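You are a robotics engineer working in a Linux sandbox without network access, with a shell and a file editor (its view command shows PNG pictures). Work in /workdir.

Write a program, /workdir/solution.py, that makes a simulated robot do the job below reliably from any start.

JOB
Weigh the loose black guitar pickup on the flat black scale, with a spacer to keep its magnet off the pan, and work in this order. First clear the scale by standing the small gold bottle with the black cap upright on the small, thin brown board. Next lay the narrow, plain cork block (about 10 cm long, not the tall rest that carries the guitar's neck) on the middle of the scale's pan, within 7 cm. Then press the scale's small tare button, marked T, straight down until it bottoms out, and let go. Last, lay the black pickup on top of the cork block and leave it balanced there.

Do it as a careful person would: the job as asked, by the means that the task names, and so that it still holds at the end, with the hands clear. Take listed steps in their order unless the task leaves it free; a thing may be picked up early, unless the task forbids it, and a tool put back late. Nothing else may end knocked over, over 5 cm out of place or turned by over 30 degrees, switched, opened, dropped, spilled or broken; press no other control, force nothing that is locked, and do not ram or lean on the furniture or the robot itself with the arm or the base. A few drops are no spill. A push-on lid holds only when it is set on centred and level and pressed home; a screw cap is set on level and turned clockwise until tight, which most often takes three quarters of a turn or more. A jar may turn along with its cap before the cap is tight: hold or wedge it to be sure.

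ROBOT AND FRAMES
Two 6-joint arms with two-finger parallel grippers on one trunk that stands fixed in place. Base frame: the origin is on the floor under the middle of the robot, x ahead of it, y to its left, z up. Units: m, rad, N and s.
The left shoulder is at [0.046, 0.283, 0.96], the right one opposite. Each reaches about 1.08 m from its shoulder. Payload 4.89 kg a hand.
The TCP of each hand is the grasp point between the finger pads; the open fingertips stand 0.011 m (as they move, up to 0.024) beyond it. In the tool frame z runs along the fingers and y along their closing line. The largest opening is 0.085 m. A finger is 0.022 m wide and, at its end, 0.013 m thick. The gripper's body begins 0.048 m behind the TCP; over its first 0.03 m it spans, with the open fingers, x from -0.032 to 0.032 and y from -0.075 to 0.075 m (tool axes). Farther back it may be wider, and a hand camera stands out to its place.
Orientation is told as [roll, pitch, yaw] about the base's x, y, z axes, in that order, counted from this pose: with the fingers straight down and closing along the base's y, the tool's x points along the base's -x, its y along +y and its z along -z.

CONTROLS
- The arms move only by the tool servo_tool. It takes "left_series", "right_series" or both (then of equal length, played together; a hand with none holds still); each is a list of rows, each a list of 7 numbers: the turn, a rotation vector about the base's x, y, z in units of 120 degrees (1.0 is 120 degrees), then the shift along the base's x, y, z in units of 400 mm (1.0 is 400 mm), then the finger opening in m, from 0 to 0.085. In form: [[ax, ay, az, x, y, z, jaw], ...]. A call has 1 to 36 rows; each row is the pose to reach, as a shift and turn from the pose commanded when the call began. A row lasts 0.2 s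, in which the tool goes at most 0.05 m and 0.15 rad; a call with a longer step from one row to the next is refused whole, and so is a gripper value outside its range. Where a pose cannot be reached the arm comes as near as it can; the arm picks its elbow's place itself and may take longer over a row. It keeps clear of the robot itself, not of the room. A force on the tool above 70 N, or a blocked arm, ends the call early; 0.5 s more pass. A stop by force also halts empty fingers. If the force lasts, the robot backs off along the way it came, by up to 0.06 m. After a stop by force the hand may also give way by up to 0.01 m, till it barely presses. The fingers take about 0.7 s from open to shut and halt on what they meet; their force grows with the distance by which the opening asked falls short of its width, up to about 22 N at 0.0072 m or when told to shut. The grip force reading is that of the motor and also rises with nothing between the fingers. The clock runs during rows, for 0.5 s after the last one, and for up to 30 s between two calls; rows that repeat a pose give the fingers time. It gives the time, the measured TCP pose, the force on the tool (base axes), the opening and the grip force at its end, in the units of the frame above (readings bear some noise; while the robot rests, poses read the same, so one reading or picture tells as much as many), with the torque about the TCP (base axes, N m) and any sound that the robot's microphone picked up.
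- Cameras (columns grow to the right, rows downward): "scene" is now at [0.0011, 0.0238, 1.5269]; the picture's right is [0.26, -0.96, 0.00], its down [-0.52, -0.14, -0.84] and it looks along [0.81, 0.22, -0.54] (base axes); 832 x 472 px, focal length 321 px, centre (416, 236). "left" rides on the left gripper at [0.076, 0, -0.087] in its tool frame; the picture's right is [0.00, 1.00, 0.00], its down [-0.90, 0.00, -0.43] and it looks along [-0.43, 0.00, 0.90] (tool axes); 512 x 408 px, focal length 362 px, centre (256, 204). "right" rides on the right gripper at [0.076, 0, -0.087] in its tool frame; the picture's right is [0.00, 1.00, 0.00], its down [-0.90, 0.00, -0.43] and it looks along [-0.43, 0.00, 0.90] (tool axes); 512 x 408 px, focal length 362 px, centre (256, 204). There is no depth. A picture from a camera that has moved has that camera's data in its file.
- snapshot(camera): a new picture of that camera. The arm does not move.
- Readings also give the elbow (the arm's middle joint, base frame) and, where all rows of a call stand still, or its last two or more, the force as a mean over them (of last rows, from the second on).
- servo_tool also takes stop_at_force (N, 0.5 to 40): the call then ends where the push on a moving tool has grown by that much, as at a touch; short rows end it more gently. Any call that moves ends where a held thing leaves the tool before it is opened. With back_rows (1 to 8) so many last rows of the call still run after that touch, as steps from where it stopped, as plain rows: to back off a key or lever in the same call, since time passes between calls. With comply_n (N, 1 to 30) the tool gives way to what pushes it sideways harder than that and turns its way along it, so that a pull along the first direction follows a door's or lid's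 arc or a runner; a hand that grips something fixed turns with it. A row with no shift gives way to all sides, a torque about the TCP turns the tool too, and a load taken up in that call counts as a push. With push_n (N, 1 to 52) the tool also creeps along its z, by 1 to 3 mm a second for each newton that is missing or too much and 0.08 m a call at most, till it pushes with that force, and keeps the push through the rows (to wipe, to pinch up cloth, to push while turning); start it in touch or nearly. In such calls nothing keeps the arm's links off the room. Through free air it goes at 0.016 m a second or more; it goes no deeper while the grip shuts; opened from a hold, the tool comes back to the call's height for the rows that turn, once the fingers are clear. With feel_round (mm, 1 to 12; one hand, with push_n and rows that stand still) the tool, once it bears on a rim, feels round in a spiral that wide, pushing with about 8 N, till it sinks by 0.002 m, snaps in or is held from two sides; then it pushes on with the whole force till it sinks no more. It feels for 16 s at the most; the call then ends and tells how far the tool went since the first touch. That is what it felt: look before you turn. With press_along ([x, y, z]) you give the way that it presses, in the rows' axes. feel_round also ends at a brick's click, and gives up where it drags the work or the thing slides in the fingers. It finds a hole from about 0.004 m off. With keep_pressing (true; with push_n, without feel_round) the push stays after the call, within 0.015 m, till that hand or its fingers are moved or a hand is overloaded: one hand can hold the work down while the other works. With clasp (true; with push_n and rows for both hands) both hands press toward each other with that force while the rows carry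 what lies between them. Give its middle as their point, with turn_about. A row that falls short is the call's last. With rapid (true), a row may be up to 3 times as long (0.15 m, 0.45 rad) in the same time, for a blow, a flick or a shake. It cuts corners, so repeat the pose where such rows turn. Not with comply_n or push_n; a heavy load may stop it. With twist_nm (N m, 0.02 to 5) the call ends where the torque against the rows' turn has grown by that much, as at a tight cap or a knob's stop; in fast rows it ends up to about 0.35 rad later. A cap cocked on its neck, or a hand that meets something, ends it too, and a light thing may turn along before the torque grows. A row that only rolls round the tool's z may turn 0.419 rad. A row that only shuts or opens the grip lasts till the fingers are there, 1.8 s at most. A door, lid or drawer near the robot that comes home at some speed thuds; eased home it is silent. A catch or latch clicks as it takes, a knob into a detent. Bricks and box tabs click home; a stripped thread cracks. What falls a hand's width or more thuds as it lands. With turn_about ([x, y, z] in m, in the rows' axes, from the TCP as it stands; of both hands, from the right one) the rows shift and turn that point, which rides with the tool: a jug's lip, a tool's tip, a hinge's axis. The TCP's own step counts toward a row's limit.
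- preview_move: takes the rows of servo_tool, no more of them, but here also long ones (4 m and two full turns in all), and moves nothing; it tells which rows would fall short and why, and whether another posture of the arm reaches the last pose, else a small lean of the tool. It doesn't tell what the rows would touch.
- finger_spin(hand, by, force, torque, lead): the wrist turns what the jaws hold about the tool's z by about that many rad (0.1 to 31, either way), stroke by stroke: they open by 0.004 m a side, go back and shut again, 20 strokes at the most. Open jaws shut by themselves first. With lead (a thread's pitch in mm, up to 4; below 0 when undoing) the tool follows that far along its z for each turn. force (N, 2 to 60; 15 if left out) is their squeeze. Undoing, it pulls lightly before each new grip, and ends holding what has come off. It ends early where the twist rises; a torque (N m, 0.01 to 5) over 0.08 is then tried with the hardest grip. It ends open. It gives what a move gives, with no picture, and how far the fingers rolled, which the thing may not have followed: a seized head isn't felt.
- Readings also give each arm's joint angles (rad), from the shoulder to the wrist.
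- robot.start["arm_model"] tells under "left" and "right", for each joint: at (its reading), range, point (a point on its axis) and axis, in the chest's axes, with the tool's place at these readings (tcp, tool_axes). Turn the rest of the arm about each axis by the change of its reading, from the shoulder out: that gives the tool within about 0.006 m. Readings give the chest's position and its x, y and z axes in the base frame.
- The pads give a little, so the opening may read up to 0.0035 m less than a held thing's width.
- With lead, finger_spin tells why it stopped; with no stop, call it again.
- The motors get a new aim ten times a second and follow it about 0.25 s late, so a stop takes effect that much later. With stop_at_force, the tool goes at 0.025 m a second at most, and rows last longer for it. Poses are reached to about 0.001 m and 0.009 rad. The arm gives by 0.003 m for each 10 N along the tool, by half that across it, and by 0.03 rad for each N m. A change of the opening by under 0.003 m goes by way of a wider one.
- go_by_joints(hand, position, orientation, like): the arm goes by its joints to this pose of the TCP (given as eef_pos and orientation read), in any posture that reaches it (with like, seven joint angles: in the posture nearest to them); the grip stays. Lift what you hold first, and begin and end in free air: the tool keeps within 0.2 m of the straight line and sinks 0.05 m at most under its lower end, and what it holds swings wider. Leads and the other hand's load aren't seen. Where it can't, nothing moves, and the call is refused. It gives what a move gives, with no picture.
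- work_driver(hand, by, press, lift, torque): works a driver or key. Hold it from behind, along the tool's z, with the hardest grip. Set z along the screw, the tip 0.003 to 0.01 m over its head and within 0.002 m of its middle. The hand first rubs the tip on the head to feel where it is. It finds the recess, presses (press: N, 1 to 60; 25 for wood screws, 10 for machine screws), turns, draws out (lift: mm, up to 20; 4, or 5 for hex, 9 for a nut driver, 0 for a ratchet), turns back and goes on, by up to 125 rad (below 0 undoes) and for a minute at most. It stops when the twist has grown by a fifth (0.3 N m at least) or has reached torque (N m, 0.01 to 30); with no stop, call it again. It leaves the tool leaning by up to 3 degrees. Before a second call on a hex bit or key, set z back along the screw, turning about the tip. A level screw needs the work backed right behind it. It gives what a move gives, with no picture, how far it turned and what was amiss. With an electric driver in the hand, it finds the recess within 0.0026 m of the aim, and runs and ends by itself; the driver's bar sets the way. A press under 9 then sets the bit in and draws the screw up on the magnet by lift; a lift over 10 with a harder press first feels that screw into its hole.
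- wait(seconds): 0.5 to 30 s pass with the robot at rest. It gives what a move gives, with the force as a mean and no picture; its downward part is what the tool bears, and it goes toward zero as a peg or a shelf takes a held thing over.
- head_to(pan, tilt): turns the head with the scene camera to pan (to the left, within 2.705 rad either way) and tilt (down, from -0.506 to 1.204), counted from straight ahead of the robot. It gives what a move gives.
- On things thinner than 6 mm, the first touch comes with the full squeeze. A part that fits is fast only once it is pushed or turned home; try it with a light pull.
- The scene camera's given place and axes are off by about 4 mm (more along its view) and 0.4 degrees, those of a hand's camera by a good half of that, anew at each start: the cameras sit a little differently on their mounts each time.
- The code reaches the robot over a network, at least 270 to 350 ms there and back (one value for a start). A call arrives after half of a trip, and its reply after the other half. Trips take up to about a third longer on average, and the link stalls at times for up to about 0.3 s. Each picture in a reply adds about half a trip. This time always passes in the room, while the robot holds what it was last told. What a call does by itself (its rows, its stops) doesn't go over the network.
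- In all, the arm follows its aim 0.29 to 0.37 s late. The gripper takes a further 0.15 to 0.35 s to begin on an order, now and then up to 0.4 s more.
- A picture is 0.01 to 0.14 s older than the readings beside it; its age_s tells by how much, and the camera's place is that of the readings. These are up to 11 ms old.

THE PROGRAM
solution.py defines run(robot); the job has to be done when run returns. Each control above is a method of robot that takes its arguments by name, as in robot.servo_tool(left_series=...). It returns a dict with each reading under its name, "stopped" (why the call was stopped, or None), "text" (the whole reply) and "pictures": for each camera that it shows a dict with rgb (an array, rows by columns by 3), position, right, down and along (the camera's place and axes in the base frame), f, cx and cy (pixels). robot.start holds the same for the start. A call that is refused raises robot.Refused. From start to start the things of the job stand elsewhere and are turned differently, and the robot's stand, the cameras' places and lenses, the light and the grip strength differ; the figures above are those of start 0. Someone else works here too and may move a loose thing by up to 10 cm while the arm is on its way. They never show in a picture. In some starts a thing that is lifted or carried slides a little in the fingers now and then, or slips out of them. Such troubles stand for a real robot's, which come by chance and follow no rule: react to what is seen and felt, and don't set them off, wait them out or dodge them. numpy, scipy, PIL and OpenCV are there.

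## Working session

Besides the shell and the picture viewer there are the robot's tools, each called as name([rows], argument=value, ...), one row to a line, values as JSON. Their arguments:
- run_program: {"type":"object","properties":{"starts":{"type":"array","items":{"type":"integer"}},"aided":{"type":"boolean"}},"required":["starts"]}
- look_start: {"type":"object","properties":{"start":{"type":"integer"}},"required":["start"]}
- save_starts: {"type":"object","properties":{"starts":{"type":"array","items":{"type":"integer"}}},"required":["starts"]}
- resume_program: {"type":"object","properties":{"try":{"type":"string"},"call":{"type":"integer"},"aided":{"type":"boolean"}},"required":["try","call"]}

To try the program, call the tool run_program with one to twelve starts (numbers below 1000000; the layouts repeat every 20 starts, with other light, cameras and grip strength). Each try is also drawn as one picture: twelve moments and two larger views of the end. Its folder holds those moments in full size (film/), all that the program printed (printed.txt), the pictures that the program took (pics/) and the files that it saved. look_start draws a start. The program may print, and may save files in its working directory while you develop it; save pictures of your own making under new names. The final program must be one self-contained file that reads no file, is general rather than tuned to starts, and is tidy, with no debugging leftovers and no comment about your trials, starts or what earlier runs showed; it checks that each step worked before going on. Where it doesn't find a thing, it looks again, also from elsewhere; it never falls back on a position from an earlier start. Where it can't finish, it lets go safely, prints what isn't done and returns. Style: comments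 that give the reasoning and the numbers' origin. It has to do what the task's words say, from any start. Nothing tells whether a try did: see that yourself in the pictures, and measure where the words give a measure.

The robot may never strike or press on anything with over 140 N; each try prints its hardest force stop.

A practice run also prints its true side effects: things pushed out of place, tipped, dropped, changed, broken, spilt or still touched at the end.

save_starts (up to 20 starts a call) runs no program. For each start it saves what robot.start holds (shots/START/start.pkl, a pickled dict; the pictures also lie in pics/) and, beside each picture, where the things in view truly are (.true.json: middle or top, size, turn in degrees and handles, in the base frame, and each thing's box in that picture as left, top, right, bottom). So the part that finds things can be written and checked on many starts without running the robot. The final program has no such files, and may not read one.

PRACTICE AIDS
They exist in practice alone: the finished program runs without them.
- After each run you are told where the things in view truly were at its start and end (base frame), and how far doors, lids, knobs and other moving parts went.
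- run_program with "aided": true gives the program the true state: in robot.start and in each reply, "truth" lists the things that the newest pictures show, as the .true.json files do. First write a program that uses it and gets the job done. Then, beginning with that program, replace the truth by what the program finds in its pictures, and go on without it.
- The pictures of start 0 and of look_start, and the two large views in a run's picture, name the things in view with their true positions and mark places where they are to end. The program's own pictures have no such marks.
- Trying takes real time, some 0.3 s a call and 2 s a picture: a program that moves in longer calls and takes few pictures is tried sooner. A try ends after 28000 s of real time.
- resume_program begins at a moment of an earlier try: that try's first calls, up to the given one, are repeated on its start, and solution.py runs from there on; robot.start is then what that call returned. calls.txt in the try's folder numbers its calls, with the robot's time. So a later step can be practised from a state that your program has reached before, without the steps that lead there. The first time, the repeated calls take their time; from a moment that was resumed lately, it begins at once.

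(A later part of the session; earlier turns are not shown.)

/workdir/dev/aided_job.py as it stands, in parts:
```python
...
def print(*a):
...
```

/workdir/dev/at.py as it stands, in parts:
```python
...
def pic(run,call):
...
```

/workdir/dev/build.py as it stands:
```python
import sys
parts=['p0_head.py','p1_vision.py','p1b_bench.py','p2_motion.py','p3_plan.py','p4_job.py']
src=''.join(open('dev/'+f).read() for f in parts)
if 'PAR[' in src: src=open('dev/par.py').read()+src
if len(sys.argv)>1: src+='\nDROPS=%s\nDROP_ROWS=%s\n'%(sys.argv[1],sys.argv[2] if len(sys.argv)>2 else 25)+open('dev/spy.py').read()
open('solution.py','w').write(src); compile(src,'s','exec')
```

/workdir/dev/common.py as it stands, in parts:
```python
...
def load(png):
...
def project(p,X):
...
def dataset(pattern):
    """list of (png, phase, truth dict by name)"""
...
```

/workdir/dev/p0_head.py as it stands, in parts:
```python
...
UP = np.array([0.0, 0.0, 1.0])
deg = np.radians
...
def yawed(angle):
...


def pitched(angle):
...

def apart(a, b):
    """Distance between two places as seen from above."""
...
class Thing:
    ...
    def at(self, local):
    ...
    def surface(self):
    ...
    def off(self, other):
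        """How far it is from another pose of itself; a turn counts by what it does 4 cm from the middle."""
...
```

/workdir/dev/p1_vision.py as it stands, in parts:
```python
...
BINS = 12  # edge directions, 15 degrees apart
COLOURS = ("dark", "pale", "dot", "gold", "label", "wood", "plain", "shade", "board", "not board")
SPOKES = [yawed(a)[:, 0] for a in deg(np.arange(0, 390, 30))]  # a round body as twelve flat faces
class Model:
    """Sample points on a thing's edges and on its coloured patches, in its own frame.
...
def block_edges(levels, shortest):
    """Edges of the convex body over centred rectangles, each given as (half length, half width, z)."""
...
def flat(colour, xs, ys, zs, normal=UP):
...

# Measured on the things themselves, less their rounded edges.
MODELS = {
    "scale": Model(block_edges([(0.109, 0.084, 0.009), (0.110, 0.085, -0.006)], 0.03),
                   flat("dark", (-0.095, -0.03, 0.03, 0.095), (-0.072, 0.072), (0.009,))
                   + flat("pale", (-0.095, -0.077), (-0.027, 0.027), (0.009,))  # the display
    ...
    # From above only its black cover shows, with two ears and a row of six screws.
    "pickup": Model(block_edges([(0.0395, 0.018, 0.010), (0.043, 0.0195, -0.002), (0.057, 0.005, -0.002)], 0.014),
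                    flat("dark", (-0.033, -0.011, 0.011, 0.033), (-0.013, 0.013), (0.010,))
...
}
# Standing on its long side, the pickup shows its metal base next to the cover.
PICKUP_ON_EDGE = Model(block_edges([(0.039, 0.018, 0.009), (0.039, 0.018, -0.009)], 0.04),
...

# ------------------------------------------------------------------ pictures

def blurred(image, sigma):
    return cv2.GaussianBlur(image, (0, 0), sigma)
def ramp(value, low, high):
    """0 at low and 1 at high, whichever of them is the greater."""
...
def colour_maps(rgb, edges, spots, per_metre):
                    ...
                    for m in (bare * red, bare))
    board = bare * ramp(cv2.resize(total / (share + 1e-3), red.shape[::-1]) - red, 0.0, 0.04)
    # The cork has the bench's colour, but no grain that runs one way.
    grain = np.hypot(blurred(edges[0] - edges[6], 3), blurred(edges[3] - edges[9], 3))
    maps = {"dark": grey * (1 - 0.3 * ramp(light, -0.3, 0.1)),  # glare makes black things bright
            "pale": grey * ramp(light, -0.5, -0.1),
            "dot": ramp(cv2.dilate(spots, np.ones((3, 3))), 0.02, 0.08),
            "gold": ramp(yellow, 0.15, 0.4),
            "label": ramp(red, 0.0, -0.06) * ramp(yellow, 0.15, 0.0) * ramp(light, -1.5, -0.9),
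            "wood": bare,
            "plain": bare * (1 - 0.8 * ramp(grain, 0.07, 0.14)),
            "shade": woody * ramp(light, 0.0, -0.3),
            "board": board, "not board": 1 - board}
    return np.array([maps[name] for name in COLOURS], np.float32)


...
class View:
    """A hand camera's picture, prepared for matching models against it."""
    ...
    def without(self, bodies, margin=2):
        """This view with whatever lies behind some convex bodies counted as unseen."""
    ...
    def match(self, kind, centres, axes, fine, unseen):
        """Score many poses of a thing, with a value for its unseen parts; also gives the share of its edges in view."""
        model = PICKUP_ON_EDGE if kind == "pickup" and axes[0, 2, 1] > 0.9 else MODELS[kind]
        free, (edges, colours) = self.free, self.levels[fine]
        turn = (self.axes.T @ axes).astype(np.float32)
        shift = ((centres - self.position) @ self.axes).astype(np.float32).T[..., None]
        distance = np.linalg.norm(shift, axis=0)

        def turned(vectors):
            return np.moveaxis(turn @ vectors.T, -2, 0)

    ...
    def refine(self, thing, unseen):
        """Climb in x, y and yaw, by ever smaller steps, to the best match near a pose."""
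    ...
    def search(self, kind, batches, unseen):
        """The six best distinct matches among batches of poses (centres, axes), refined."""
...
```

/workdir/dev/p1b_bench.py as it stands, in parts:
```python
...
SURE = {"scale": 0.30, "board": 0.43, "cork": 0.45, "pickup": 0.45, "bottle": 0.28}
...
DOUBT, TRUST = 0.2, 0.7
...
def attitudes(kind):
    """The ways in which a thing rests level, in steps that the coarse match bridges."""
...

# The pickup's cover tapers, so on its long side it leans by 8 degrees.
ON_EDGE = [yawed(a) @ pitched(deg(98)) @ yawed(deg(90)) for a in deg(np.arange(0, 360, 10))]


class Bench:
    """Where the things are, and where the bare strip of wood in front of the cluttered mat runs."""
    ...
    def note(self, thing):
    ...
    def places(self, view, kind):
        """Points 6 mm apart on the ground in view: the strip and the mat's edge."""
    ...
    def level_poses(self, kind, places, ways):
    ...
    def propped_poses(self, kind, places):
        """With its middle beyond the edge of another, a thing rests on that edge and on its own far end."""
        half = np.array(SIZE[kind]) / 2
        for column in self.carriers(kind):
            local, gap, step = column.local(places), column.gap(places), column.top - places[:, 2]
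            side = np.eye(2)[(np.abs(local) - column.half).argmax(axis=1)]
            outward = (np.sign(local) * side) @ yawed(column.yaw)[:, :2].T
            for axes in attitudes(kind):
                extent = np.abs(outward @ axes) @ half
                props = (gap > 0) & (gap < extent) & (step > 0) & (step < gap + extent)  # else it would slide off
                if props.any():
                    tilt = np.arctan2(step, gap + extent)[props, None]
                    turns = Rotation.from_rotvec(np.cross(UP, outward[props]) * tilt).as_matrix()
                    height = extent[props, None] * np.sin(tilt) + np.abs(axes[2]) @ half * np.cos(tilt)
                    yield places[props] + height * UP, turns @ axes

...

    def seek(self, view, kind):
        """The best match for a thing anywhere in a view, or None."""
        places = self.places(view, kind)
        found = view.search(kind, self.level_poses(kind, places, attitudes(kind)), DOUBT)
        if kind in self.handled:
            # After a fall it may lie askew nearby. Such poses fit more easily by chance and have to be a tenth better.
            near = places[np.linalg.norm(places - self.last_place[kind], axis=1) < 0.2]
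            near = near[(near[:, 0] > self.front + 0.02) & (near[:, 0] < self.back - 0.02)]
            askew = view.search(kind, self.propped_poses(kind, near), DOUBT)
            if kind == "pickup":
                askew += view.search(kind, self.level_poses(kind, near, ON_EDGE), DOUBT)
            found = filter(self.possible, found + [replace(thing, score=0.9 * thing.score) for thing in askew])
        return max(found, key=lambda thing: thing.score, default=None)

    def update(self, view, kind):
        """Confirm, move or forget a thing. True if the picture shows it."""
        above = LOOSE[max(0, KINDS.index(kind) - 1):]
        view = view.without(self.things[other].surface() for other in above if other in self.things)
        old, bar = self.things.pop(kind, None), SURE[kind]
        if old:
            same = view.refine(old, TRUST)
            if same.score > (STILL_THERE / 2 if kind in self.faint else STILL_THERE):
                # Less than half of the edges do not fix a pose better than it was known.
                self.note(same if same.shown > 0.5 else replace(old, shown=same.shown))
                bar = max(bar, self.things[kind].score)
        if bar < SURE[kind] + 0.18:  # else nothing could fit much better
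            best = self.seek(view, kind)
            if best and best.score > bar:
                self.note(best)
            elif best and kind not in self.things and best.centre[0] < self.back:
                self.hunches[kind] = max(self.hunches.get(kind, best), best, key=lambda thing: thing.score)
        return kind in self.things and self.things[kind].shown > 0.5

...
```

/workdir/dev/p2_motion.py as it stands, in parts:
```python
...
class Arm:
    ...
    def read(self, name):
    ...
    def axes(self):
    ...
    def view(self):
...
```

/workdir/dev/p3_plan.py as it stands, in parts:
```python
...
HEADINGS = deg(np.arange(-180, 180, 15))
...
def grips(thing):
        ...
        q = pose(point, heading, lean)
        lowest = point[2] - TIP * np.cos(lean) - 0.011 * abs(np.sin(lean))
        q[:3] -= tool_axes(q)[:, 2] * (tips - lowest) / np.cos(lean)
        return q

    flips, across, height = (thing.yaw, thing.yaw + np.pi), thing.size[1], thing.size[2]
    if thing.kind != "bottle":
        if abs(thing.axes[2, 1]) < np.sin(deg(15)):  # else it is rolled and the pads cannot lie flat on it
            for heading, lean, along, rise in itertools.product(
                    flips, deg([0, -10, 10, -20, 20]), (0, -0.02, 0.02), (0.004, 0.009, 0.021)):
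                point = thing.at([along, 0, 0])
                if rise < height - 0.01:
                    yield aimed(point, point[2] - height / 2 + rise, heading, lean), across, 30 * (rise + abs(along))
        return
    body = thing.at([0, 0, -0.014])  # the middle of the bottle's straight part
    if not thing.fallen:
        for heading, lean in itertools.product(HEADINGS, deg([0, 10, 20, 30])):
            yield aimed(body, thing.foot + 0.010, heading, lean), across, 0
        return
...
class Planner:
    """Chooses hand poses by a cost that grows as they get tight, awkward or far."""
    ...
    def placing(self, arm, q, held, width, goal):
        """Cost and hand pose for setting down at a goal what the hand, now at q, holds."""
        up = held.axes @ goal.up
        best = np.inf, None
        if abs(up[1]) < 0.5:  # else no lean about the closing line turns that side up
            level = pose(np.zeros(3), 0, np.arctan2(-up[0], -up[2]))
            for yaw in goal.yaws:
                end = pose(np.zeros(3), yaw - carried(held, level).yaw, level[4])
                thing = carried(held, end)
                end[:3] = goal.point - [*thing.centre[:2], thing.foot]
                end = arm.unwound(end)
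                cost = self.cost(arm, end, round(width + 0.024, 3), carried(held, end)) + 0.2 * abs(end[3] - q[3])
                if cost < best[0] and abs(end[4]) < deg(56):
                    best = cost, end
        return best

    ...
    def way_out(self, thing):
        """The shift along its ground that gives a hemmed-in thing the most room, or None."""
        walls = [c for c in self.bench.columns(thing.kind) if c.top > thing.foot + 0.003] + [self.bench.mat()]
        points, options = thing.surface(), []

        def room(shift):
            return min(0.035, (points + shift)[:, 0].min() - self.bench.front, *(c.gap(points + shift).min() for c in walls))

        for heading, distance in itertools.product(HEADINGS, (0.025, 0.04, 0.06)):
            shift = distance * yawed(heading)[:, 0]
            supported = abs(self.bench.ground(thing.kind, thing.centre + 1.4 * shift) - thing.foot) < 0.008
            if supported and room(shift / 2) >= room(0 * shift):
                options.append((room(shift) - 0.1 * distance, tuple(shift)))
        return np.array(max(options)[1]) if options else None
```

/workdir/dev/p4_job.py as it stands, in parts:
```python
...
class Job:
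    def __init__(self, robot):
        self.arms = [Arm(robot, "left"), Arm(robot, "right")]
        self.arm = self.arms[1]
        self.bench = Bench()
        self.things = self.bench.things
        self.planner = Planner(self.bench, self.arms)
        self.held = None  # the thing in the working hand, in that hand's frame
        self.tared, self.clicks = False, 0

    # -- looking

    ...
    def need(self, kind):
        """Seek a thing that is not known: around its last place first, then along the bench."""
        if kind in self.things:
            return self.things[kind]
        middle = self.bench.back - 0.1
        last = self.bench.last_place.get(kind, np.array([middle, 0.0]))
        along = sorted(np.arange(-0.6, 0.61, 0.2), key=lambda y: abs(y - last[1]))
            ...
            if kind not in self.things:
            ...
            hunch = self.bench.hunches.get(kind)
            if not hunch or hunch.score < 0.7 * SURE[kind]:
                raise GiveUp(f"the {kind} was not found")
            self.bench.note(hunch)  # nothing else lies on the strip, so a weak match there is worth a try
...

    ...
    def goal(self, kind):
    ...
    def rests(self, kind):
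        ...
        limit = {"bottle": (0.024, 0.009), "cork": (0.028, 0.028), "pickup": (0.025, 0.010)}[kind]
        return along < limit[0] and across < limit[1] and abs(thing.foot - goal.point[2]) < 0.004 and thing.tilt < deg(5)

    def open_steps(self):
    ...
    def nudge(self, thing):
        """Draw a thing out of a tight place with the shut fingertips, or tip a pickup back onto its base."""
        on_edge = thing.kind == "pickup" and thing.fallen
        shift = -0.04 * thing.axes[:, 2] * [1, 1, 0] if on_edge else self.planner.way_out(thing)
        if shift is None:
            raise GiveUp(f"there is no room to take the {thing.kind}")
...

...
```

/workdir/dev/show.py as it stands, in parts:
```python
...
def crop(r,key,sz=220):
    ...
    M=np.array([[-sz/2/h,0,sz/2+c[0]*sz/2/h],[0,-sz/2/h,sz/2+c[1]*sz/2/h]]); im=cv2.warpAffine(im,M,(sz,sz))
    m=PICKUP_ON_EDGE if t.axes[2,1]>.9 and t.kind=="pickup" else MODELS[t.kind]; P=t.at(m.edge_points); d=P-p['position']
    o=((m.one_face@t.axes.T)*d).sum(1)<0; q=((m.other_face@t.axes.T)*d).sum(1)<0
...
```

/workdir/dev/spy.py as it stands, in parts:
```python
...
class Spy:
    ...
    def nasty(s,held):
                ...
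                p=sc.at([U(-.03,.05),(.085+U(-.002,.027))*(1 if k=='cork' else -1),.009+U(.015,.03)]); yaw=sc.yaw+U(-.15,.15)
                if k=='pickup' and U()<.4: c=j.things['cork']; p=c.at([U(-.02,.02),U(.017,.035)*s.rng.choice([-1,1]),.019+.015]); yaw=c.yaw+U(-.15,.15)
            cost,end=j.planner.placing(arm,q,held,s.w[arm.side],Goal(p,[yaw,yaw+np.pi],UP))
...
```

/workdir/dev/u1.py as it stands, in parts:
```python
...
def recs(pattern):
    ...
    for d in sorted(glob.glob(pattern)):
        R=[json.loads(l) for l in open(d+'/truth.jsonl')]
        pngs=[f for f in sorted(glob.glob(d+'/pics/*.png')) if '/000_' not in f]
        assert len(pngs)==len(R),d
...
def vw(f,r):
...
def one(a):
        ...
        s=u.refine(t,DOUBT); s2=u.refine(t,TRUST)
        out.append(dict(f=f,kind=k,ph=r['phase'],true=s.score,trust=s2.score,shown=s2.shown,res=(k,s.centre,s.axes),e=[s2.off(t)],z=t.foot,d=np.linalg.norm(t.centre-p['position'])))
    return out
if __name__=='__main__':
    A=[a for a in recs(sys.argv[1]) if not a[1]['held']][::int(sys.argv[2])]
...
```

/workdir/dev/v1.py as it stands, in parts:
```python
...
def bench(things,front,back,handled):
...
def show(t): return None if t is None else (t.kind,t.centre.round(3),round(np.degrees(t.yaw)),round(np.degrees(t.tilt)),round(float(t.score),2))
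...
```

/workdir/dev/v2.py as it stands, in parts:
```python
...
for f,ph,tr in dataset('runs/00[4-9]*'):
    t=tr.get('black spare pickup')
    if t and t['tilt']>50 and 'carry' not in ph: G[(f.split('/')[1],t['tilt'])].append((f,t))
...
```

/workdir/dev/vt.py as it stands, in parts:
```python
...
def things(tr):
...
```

View /workdir/dev/m1.png

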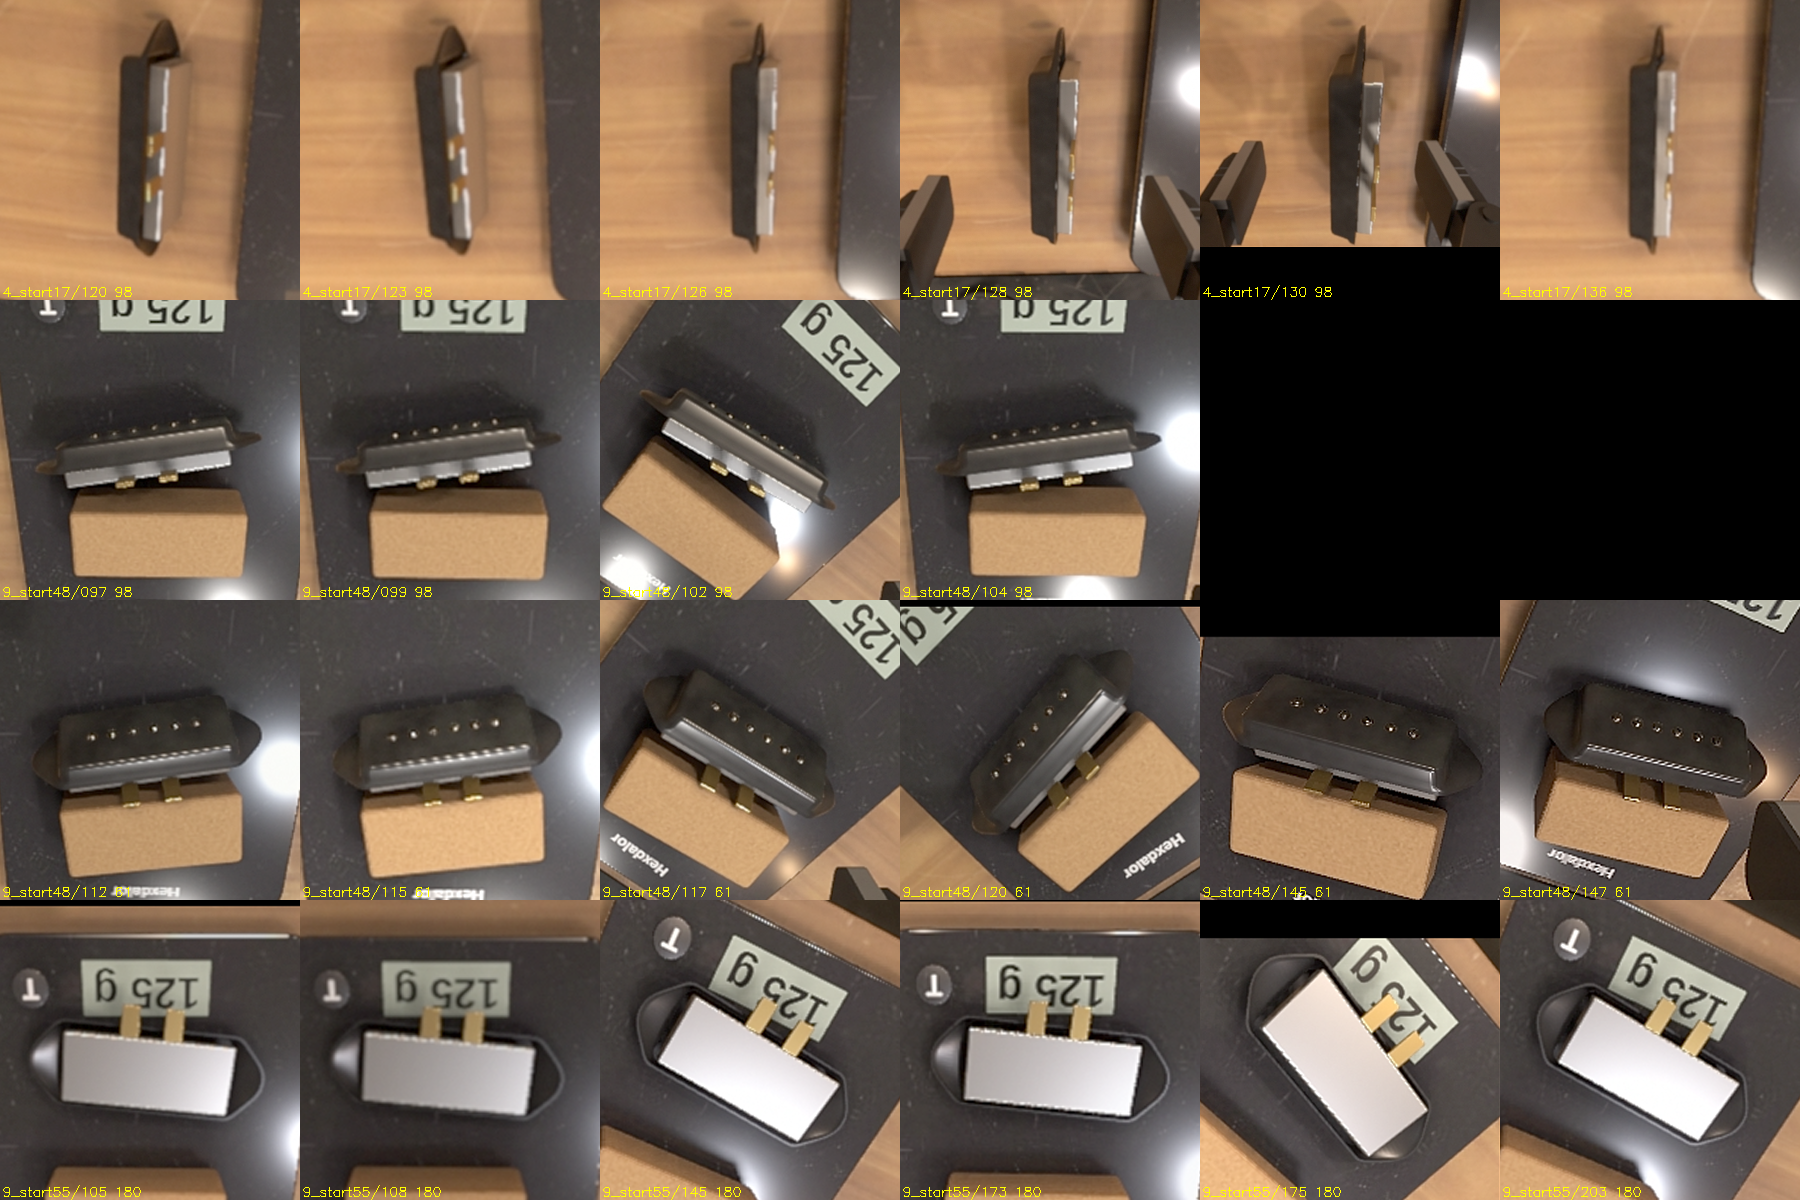

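```bash
cd /workdir; cat > dev/v3.py <<'EOF'
"""rolled model: fit on truth"""
from u1 import *
import collections
def rolled_true(t):
    R=yawed(deg(t['yaw']+90))@pitched(deg(t['tilt']))@yawed(deg(90))
    if t['tilt']>170: R=yawed(deg(t['yaw']))@np.diag([1,-1,-1.])
    return Thing('pickup',np.array(t['centre'])-0.005*R[:,1],R)
def data():
    G=collections.defaultdict(list)
    for f,ph,tr in dataset('runs/0[01][0-9]*'):
        t=tr.get('black spare pickup')
        if t and t['tilt']>50 and 'carry' not in ph:
            p=load(f); c=np.array(t['centre']); uv=project(p,c)
            if 70<uv[0]<442 and 50<uv[1]<360: G[(f.split('/')[1],t['tilt'])].append((f,t,tr))
    return G
if __name__=='__main__':
  rows=[]
  for k,v in data().items():
    ims=[]
    for f,t,tr in v[:6]:
        p=load(f); T=rolled_true(t); c=T.centre; uv=project(p,c)
        s=.075*362/np.linalg.norm(c-p['position']); sz=300
        im=(255*(p['rgb'][:,:,::-1]/255.)**.7).astype(np.uint8)
        M=np.array([[sz/2/s,0,sz/2-uv[0]*sz/2/s],[0,sz/2/s,sz/2-uv[1]*sz/2/s]]); im=cv2.warpAffine(im,M,(sz,sz),flags=cv2.INTER_CUBIC)
        P=[(x,y,-.01) for x in(-.039,.039) for y in(-.016,.016)]+[(x,0,-.002) for x in (-.057,.057)]+[(x,0,.01) for x in (-.026,.026)]+[(x,y,-.0095) for x in(-.01,.01) for y in (.022,.028)]
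        for x in project(p,T.at(P))@M[:,:2].T+M[:,2]: cv2.circle(im,(int(x[0]),int(x[1])),2,(0,255,0),-1)
        cv2.putText(im,f.split('/')[1][2:]+'/'+f.split('/')[-1][:3]+' %d %.4f'%(t['tilt'],c[2]),(2,sz-4),0,.45,(0,255,255),1); ims.append(im)
    rows.append(np.hstack(ims+[np.zeros_like(ims[0])]*(6-len(ims))))
  cv2.imwrite('dev/m1.png',np.vstack(rows))
EOF
python3 dev/v3.py
```

```text
(no output)
```

View /workdir/dev/m1.png

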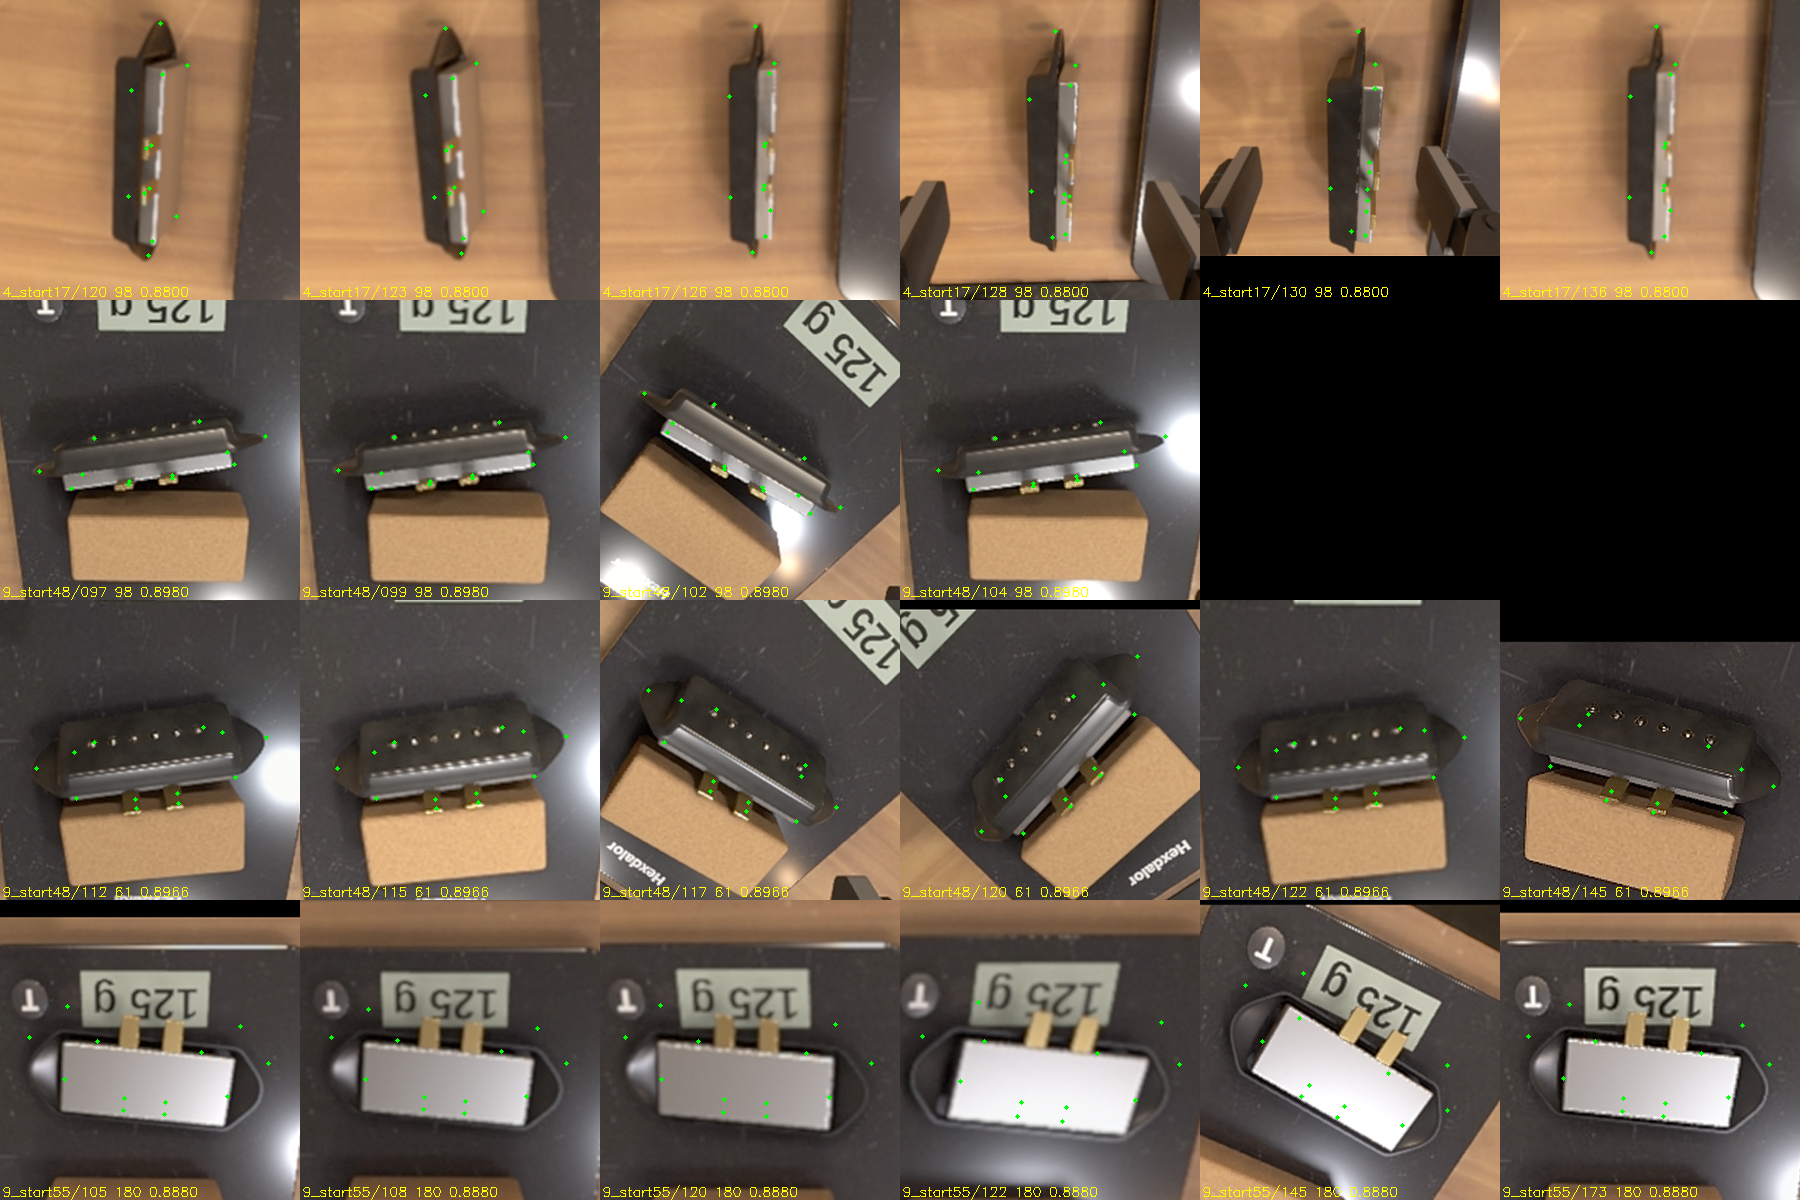

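```bash
cd /workdir; sed -i "/if t\['tilt'\]>170/d" dev/v3.py; python3 - <<'EOF'
def sub(f,a,b):
    s=open(f).read(); assert s.count(a)==1,(f,a,s.count(a)); open(f,'w').write(s.replace(a,b))
f='dev/p1_vision.py'
s=open(f).read()
i=s.index('# Standing on its long side'); j=s.index('\n\n# ------------------------------------------------------------------ pictures')
s=s[:i]+'''# Rolled onto its side or its back, the pickup also shows its metal base and the two brass tabs on that.
PICKUP_ROLLED = Model(
    [*block_edges(COVER, 0.014), *((-1 - group, *edge) for group, *edge in block_edges(METAL_BASE, 0.014)
                                   if edge[0][2] < -0.009)],
    flat("dark", (-0.033, -0.011, 0.011, 0.033), (-0.013, 0.013), (0.010,))
    + flat("dot", np.linspace(-0.026, 0.026, 6), (0,), (0.010,))
    + flat("dark", (-0.03, -0.01, 0.01, 0.03), (0.019,), (0.004,), (0, 1, 0))
    + flat("pale", (-0.033, -0.022, 0.022, 0.033), (0.016,), (-0.007,), (0, 1, 0))
    + flat("dark", (-0.048, 0.048), (0,), (-0.002,), -UP)
    + flat("pale", (-0.032, -0.011, 0.011, 0.032), (-0.009, 0.009), (-0.010,), -UP)
    + [p for normal in (UP, -UP, (0, 1, 0)) for p in flat("brass", (-0.01, 0.01), (0.026,), (-0.0095,), normal)], 0.014)
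'''+s[j:]
s=s.replace('''# Measured on the things themselves, less their rounded edges.
''','''# Measured on the things themselves, less their rounded edges.
COVER = [(0.0395, 0.018, 0.010), (0.043, 0.0195, -0.002), (0.057, 0.005, -0.002)]
METAL_BASE = [(0.0385, 0.016, -0.002), (0.0385, 0.016, -0.010)]
''').replace("Model(block_edges([(0.0395, 0.018, 0.010), (0.043, 0.0195, -0.002), (0.057, 0.005, -0.002)], 0.014),","Model(block_edges(COVER, 0.014),")
s=s.replace('"gold", "label"','"gold", "brass", "label"').replace('''            "label": ramp''','''            "brass": ramp(yellow, -0.15, 0.0),
            "label": ramp''')
s=s.replace('PICKUP_ON_EDGE if kind == "pickup" and axes[0, 2, 1] > 0.9 else','PICKUP_ROLLED if kind == "pickup" and axes[0, 2, 2] < 0.5 else')
s=s.replace("if edge[0][2] < -0.009)]","if max(edge[0][2], edge[1][2]) < -0.009)]")
open(f,'w').write(s)
f='dev/p1b_bench.py'
sub(f,'''# The pickup's cover tapers, so on its long side it leans by 8 degrees.
ON_EDGE = [yawed(a) @ pitched(deg(98)) @ yawed(deg(90)) for a in deg(np.arange(0, 360, 10))]
''','''# Rolled about its length, the pickup rests on the rims of base and cover, on the cover's tapered side or on its back.
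ROLLED = [yawed(a) @ pitched(roll) @ yawed(deg(90)) for roll in deg([61, 98, 180]) for a in deg(np.arange(0, 360, 10))]
''')
sub(f,"near, ON_EDGE)","near, ROLLED)")
EOF
cat > dev/v4.py <<'EOF'
from v3 import *
cv2.setNumThreads(1)
def job(a):
    f,r=a; tr={t['name']:t for t in r['truth']}; T=things(tr); p,v=vw(f,r); d='/'.join(f.split('/')[:2])
    L=open(d+'/log.txt').read().split('strip')[-1].split(); b=Bench()
    b.back=float(L[1]) if len(L)<6 else T['scale'].centre[0]+.126; b.front=b.back-.26
    for k in T:
        if k!='pickup': b.note(T[k])
    raw=tr.get('black spare pickup'); roll=raw and raw['tilt']>50; t=rolled_true(raw) if roll else T.get('pickup')
    v=v.without(o.surface() for k,o in b.things.items() if k=='bottle')
    P=b.places(v,'pickup'); near=P[(P[:,0]<b.back-.02)&(P[:,0]>b.front+.02)]
    c=t.centre if t else T['scale'].centre
    near=near[np.linalg.norm(near-c,axis=1)<.2]
    t0=time.time(); res=sorted(filter(b.possible,v.search('pickup',b.level_poses('pickup',near,ROLLED),DOUBT)),key=lambda g:-g.score); t0=time.time()-t0
    shown=v.match('pickup',t.centre[None],t.axes[None],True,DOUBT)[1][0] if t else 0
    good=[g for g in res if t and apart(g.centre,t.centre)<.012 and (not roll or g.axes[:,2]@t.axes[:,2]>.7)]; bad=[g for g in res if not any(g is x for x in good) and (not t or apart(g.centre,t.centre)>.03 or roll)]
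    pk=lambda g:(g[0].kind,g[0].centre,g[0].axes) if g else None
    return dict(f=f,ph=r['phase'],kind='r%03d'%raw['tilt'] if roll else 'level',true=good[0].score if good else 0,false=bad[0].score if bad else 0,res=pk(good or res) if shown>.9 else None,bad=pk(bad),shown=shown,dt=t0,attrue=v.refine(t,DOUBT).score if roll else 0,got=good and round(np.degrees(good[0].tilt)))
if __name__=='__main__':
    A=[a for a in recs('runs/0[01][0-9]*') if not a[1].get('held') and 'runs/00'+a[0][7] not in('runs/001','runs/002','runs/003') and any(t['name']=='parts scale pan' for t in a[1]['truth']) and os.path.exists('/'.join(a[0].split('/')[:2])+'/log.txt')]
    G=collections.defaultdict(list)
    for a in A:
        raw=[t for t in a[1]['truth'] if t['name']=='black spare pickup']
        if 'width' in a[1]: G[(a[0].split('/')[1],raw[0]['tilt']) if raw and raw[0]['tilt']>50 else 0].append(a)
    A=sum((v[:14] for k,v in G.items() if k),[])+G[0][::int(sys.argv[1])]
    print(len(A)); R=mp.Pool(2).map(job,A,2); pickle.dump(R,open('dev/res.pkl','wb'))
    print('time',np.mean([r['dt'] for r in R]))
    for fam in sorted({r['kind'] for r in R}):
        X=[r for r in R if r['kind']==fam]; Y=sorted([r for r in X if r['shown']>.9],key=lambda r:r['true'])
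        print(fam,len(X),'true',' '.join('%.2f/%.2f@%s'%(r['true'],r['attrue'],r['got']) for r in (Y if fam!='level' else Y[-6:])),'\n   false',np.sort([r['false'] for r in X])[::-1][:10].round(2))
EOF
sed -i 's/m=PICKUP_ON_EDGE if t.axes\[2,1\]>.9/m=PICKUP_ROLLED if t.axes[2,2]<.5/' dev/show.py
python3 - <<'EOF'
import re
s=open('/workdir/dev/u1.py').read()
s=s.replace("        R=[json.loads(l) for l in open(d+'/truth.jsonl')]\n","        if not os.path.exists(d+'/truth.jsonl'): continue\n        R=[json.loads(l) for l in open(d+'/truth.jsonl')]\n")
open('/workdir/dev/u1.py','w').write(s)
EOF
time python3 dev/v4.py 12
```

```text
122
time 0.5094095527148638
level 90 true 0.51/0.00@180 0.53/0.00@180 0.55/0.00@180 0.55/0.00@180 0.57/0.00@180 0.65/0.00@180 
   false [0.29 0.27 0.25 0.24 0.22 0.21 0.21 0.2  0.18 0.17]
r061 14 true 0.27/0.27@61 0.29/0.28@61 0.36/0.37@61 0.37/0.36@61 0.38/0.36@61 0.39/0.39@61 0.41/0.40@61 0.60/0.60@61 0.61/0.61@61 
   false [0.29 0.27 0.25 0.24 0.23 0.21 0.21 0.18 0.13 0.11]
r098 4 true 0.56/0.58@98 0.58/0.57@98 0.59/0.60@98 0.62/0.61@98 
   false [0.3  0.24 0.22 0.18]
r180 14 true 0.55/0.54@180 0.57/0.57@180 0.59/0.57@180 0.63/0.62@180 
   false [0.26 0.26 0.25 0.22 0.21 0.2  0.15 0.15 0.14 0.13]
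real	0m41.393s
user	1m18.692s
sys	0m2.064s
```

```bash
cd /workdir; python3 - <<'EOF'
def sub(f,a,b):
    s=open(f).read(); assert s.count(a)==1,(f,a,s.count(a)); open(f,'w').write(s.replace(a,b))
f='dev/p1b_bench.py'
s=open(f).read()
i=s.index('    def seek(self'); j=s.index('    def update(self')
s=s[:i]+'''    def seek(self, view, kind):
        """The best match for a thing anywhere in a view, or None."""
        places = self.places(view, kind)
        found = view.search(kind, self.level_poses(kind, places, attitudes(kind)), DOUBT)
        if kind in self.handled:
            # After a fall it may lie askew nearby. Propped poses fit more easily by chance, so they count a tenth less.
            near = places[np.linalg.norm(places - self.last_place[kind], axis=1) < 0.2]
            near = near[(near[:, 0] > self.front + 0.02) & (near[:, 0] < self.back - 0.02)]
            found += [replace(t, score=0.9 * t.score) for t in view.search(kind, self.propped_poses(kind, near), DOUBT)]
            found = list(filter(self.possible, found))
            # Glare on the cover can pass for the metal base, so rolled poses come last.
            if kind == "pickup" and all(thing.score < SURE[kind] for thing in found):
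                found += filter(self.possible, view.search(kind, self.level_poses(kind, near, ROLLED), DOUBT))
        return max(found, key=lambda thing: thing.score, default=None)

'''+s[j:]
open(f,'w').write(s)
f='dev/p3_plan.py'
sub(f,'''            for heading, lean, along, rise in itertools.product(
                    flips, deg([0, -10, 10, -20, 20]), (0, -0.02, 0.02), (0.004, 0.009, 0.021)):
''','''            alongs = (0, -0.02, 0.02) if thing.axes[2, 2] > 0 else (-0.028, 0.028)  # upside down: beside the tabs
            for heading, lean, along, rise in itertools.product(
                    flips, deg([0, -10, 10, -20, 20]), alongs, (0.004, 0.009, 0.021)):
''')
sub(f,'''        best = np.inf, None
        if abs(up[1]) < 0.5:''','''        if held.kind == "pickup" and up[2] > 0:
            up = -up  # it has fallen on its back, and lies as flat on that
        best = np.inf, None
        if abs(up[1]) < 0.5:''')
sub(f,'''        """The shift along its ground that gives a hemmed-in thing the most room, or None."""
''','''        """The shift of its top that tips a thing back onto its base, or else gives it the most room, or None."""
''')
sub(f,'''        for heading, distance in itertools.product(HEADINGS, (0.025''','''        if thing.kind == "pickup" and abs(thing.axes[2, 1]) > 0.5:
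            shift = 0.04 * np.cross(thing.axes[:, 0], UP) * -np.sign(thing.axes[2, 1])  # its width, toward its base
            if room(shift) > 0:
                return shift - 0.01 * UP  # the top sinks as it goes over
        for heading, distance in itertools.product(HEADINGS, (0.025''')
f='dev/p4_job.py'
sub(f,'''        on_edge = thing.kind == "pickup" and thing.fallen
        shift = -0.04 * thing.axes[:, 2] * [1, 1, 0] if on_edge else self.planner.way_out(thing)
''','''        shift = self.planner.way_out(thing)
''')
sub(f,'''        return along < limit[0] and across < limit[1] and abs(thing.foot - goal.point[2]) < 0.004 and thing.tilt < deg(5)
''','''        level = np.sin(thing.tilt) < np.sin(deg(5))
        return level and along < limit[0] and across < limit[1] and abs(thing.foot - goal.point[2]) < 0.004
''')
EOF
python3 dev/build.py; cat > dev/v5.py <<'EOF'
exec(open('dev/v1.py').read().split('for c in')[0])
R=ROLLED[36+3]; print(R[:,2].round(2), (np.cross(R[:,0],UP)*-np.sign(R[2,1])).round(2))
for c in (74,76,78,80,87,89,91,93,139,141,143):
    b=bench([('scale',(.760,0,.869),0),('cork',(.788,-.004,.897) if c<85 else (.797,-.002,.897),90 if c<85 else 97)],.642,.888,['pickup']); b.last_place['pickup']=np.array([.755,0,.9])
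    v=View(load(pic('009_48',c))); t=b.seek(v,'pickup'); print(c,show(t),Planner(b,[]).way_out(t))
for c in (82,84,86):
    b=bench([('scale',(.710,-.05,.869),0),('cork',(.735,-.055,.897),90)],.59,.838,['pickup']); b.last_place['pickup']=np.array([.71,-.05,.9])
    v=View(load(pic('009_55',c))); t=b.seek(v,'pickup'); print(c,show(t))
for c in (120,123,126,128,130,136):
    b=bench([('scale',(.760,-.0,.869),0)],.63,.888,['pickup']); b.last_place['pickup']=np.array([.725,-.13,.9])
    v=View(load(glob.glob('runs/004_start17/pics/%d_*.png'%c)[0])); t=b.seek(v,'pickup'); print(c,show(t),Planner(b,[]).way_out(t))
EOF
sed -i '1a import glob' dev/v5.py; python3 dev/v5.py
```

```text
[ 0.86  0.5  -0.14] [-0.87 -0.5   0.  ]
74 ('pickup', array([ 0.741, -0.011,  0.899]), -82, 98, 0.58) [-0.02414815 -0.00647048  0.        ]
76 ('pickup', array([ 0.742, -0.011,  0.899]), -82, 98, 0.56) [-0.02414815 -0.00647048  0.        ]
78 ('pickup', array([ 0.743, -0.012,  0.899]), -83, 98, 0.63) [-0.02414815 -0.00647048  0.        ]
80 ('pickup', array([ 0.742, -0.009,  0.899]), -82, 98, 0.59) [-0.02414815 -0.00647048  0.        ]
87 ('pickup', array([ 0.754, -0.006,  0.9  ]), -82, 61, 0.36) [-0.02828427 -0.02828427  0.        ]
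89 ('pickup', array([ 0.754, -0.009,  0.9  ]), -83, 61, 0.4) [-0.02828427 -0.02828427  0.        ]
91 ('pickup', array([ 0.755, -0.007,  0.9  ]), -82, 61, 0.6) [-0.02828427 -0.02828427  0.        ]
93 ('pickup', array([ 0.753, -0.006,  0.9  ]), -82, 61, 0.61) [-0.02828427 -0.02828427  0.        ]
139 ('pickup', array([ 0.834, -0.029,  0.901]), 99, 45, 0.38) [0.0125     0.02165064 0.        ]
141 ('pickup', array([ 0.721, -0.042,  0.888]), 98, 0, 0.33) [ 0.00647048 -0.02414815  0.        ]
143 ('pickup', array([0.83 , 0.009, 0.904]), 88, 43, 0.49) [ 0.02414815 -0.00647048  0.        ]
82 ('pickup', array([ 0.666, -0.051,  0.888]), -97, 180, 0.57)
84 ('pickup', array([ 0.666, -0.051,  0.888]), -96, 180, 0.55)
86 ('pickup', array([ 0.885, -0.196,  0.87 ]), 150, 0, 0.22)
120 ('pickup', array([ 0.725, -0.127,  0.881]), -2, 98, 0.28) [ 0.02165064 -0.0125      0.        ]
123 ('pickup', array([ 0.724, -0.126,  0.881]), -2, 98, 0.31) [ 0.02165064 -0.0125      0.        ]
126 ('pickup', array([ 0.724, -0.126,  0.881]), -3, 98, 0.47) [ 0.02165064 -0.0125      0.        ]
128 ('pickup', array([ 0.725, -0.126,  0.881]), -2, 98, 0.66) [ 0.02165064 -0.0125      0.        ]
130 ('pickup', array([ 0.727, -0.126,  0.881]), -2, 98, 0.62) [ 0.02165064 -0.0125      0.        ]
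136 ('pickup', array([ 0.724, -0.135,  0.881]), -2, 98, 0.46) [0.025 0.    0.   ]
```

```bash
cd /workdir; python3 - <<'EOF'
def sub(f,a,b):
    s=open(f).read(); assert s.count(a)==1,(f,a,s.count(a)); open(f,'w').write(s.replace(a,b))
f='dev/p1b_bench.py'
sub(f,"props = (gap > 0) & (gap < extent) & (step > 0) & (step < gap + extent)  # else it would slide off",
      "# Steeper than 35 degrees, a slope of 0.7, it would slide off.\n                props = (gap > 0) & (gap < extent) & (step > 0) & (step < 0.7 * (gap + extent))")
f='dev/p4_job.py'
sub(f,"""            if not hunch or hunch.score < 0.7 * SURE[kind]:
""","""            self.guesses += 1
            if not hunch or hunch.score < 0.7 * SURE[kind] or self.guesses > 3:
""")
sub(f,"""        self.tared, self.clicks = False, 0

    # -- looking""","""        self.tared, self.clicks, self.guesses = False, 0, 0

    # -- looking""")
sub('dev/spy.py',"if k=='pickup' and U()<.4: c=j.things['cork']; p=c.at([U(-.02,.02)","if k=='pickup' and U()<.8: c=j.things['cork']; p=c.at([U(-.02,.02)")
EOF
python3 dev/build.py; python3 dev/v5.py | sed -n 10,12p; python3 dev/build.py "dict(pickup=1)" -2
```

```text
139 ('pickup', array([ 0.723, -0.03 ,  0.9  ]), -83, 61, 0.3) [ 0.00647048 -0.02414815  0.        ]
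141 ('pickup', array([ 0.721, -0.042,  0.888]), 98, 0, 0.33) [ 0.00647048 -0.02414815  0.        ]
143 ('pickup', array([ 0.722, -0.033,  0.9  ]), -83, 61, 0.59) [ 0.03966921  0.00513363 -0.01      ]
```

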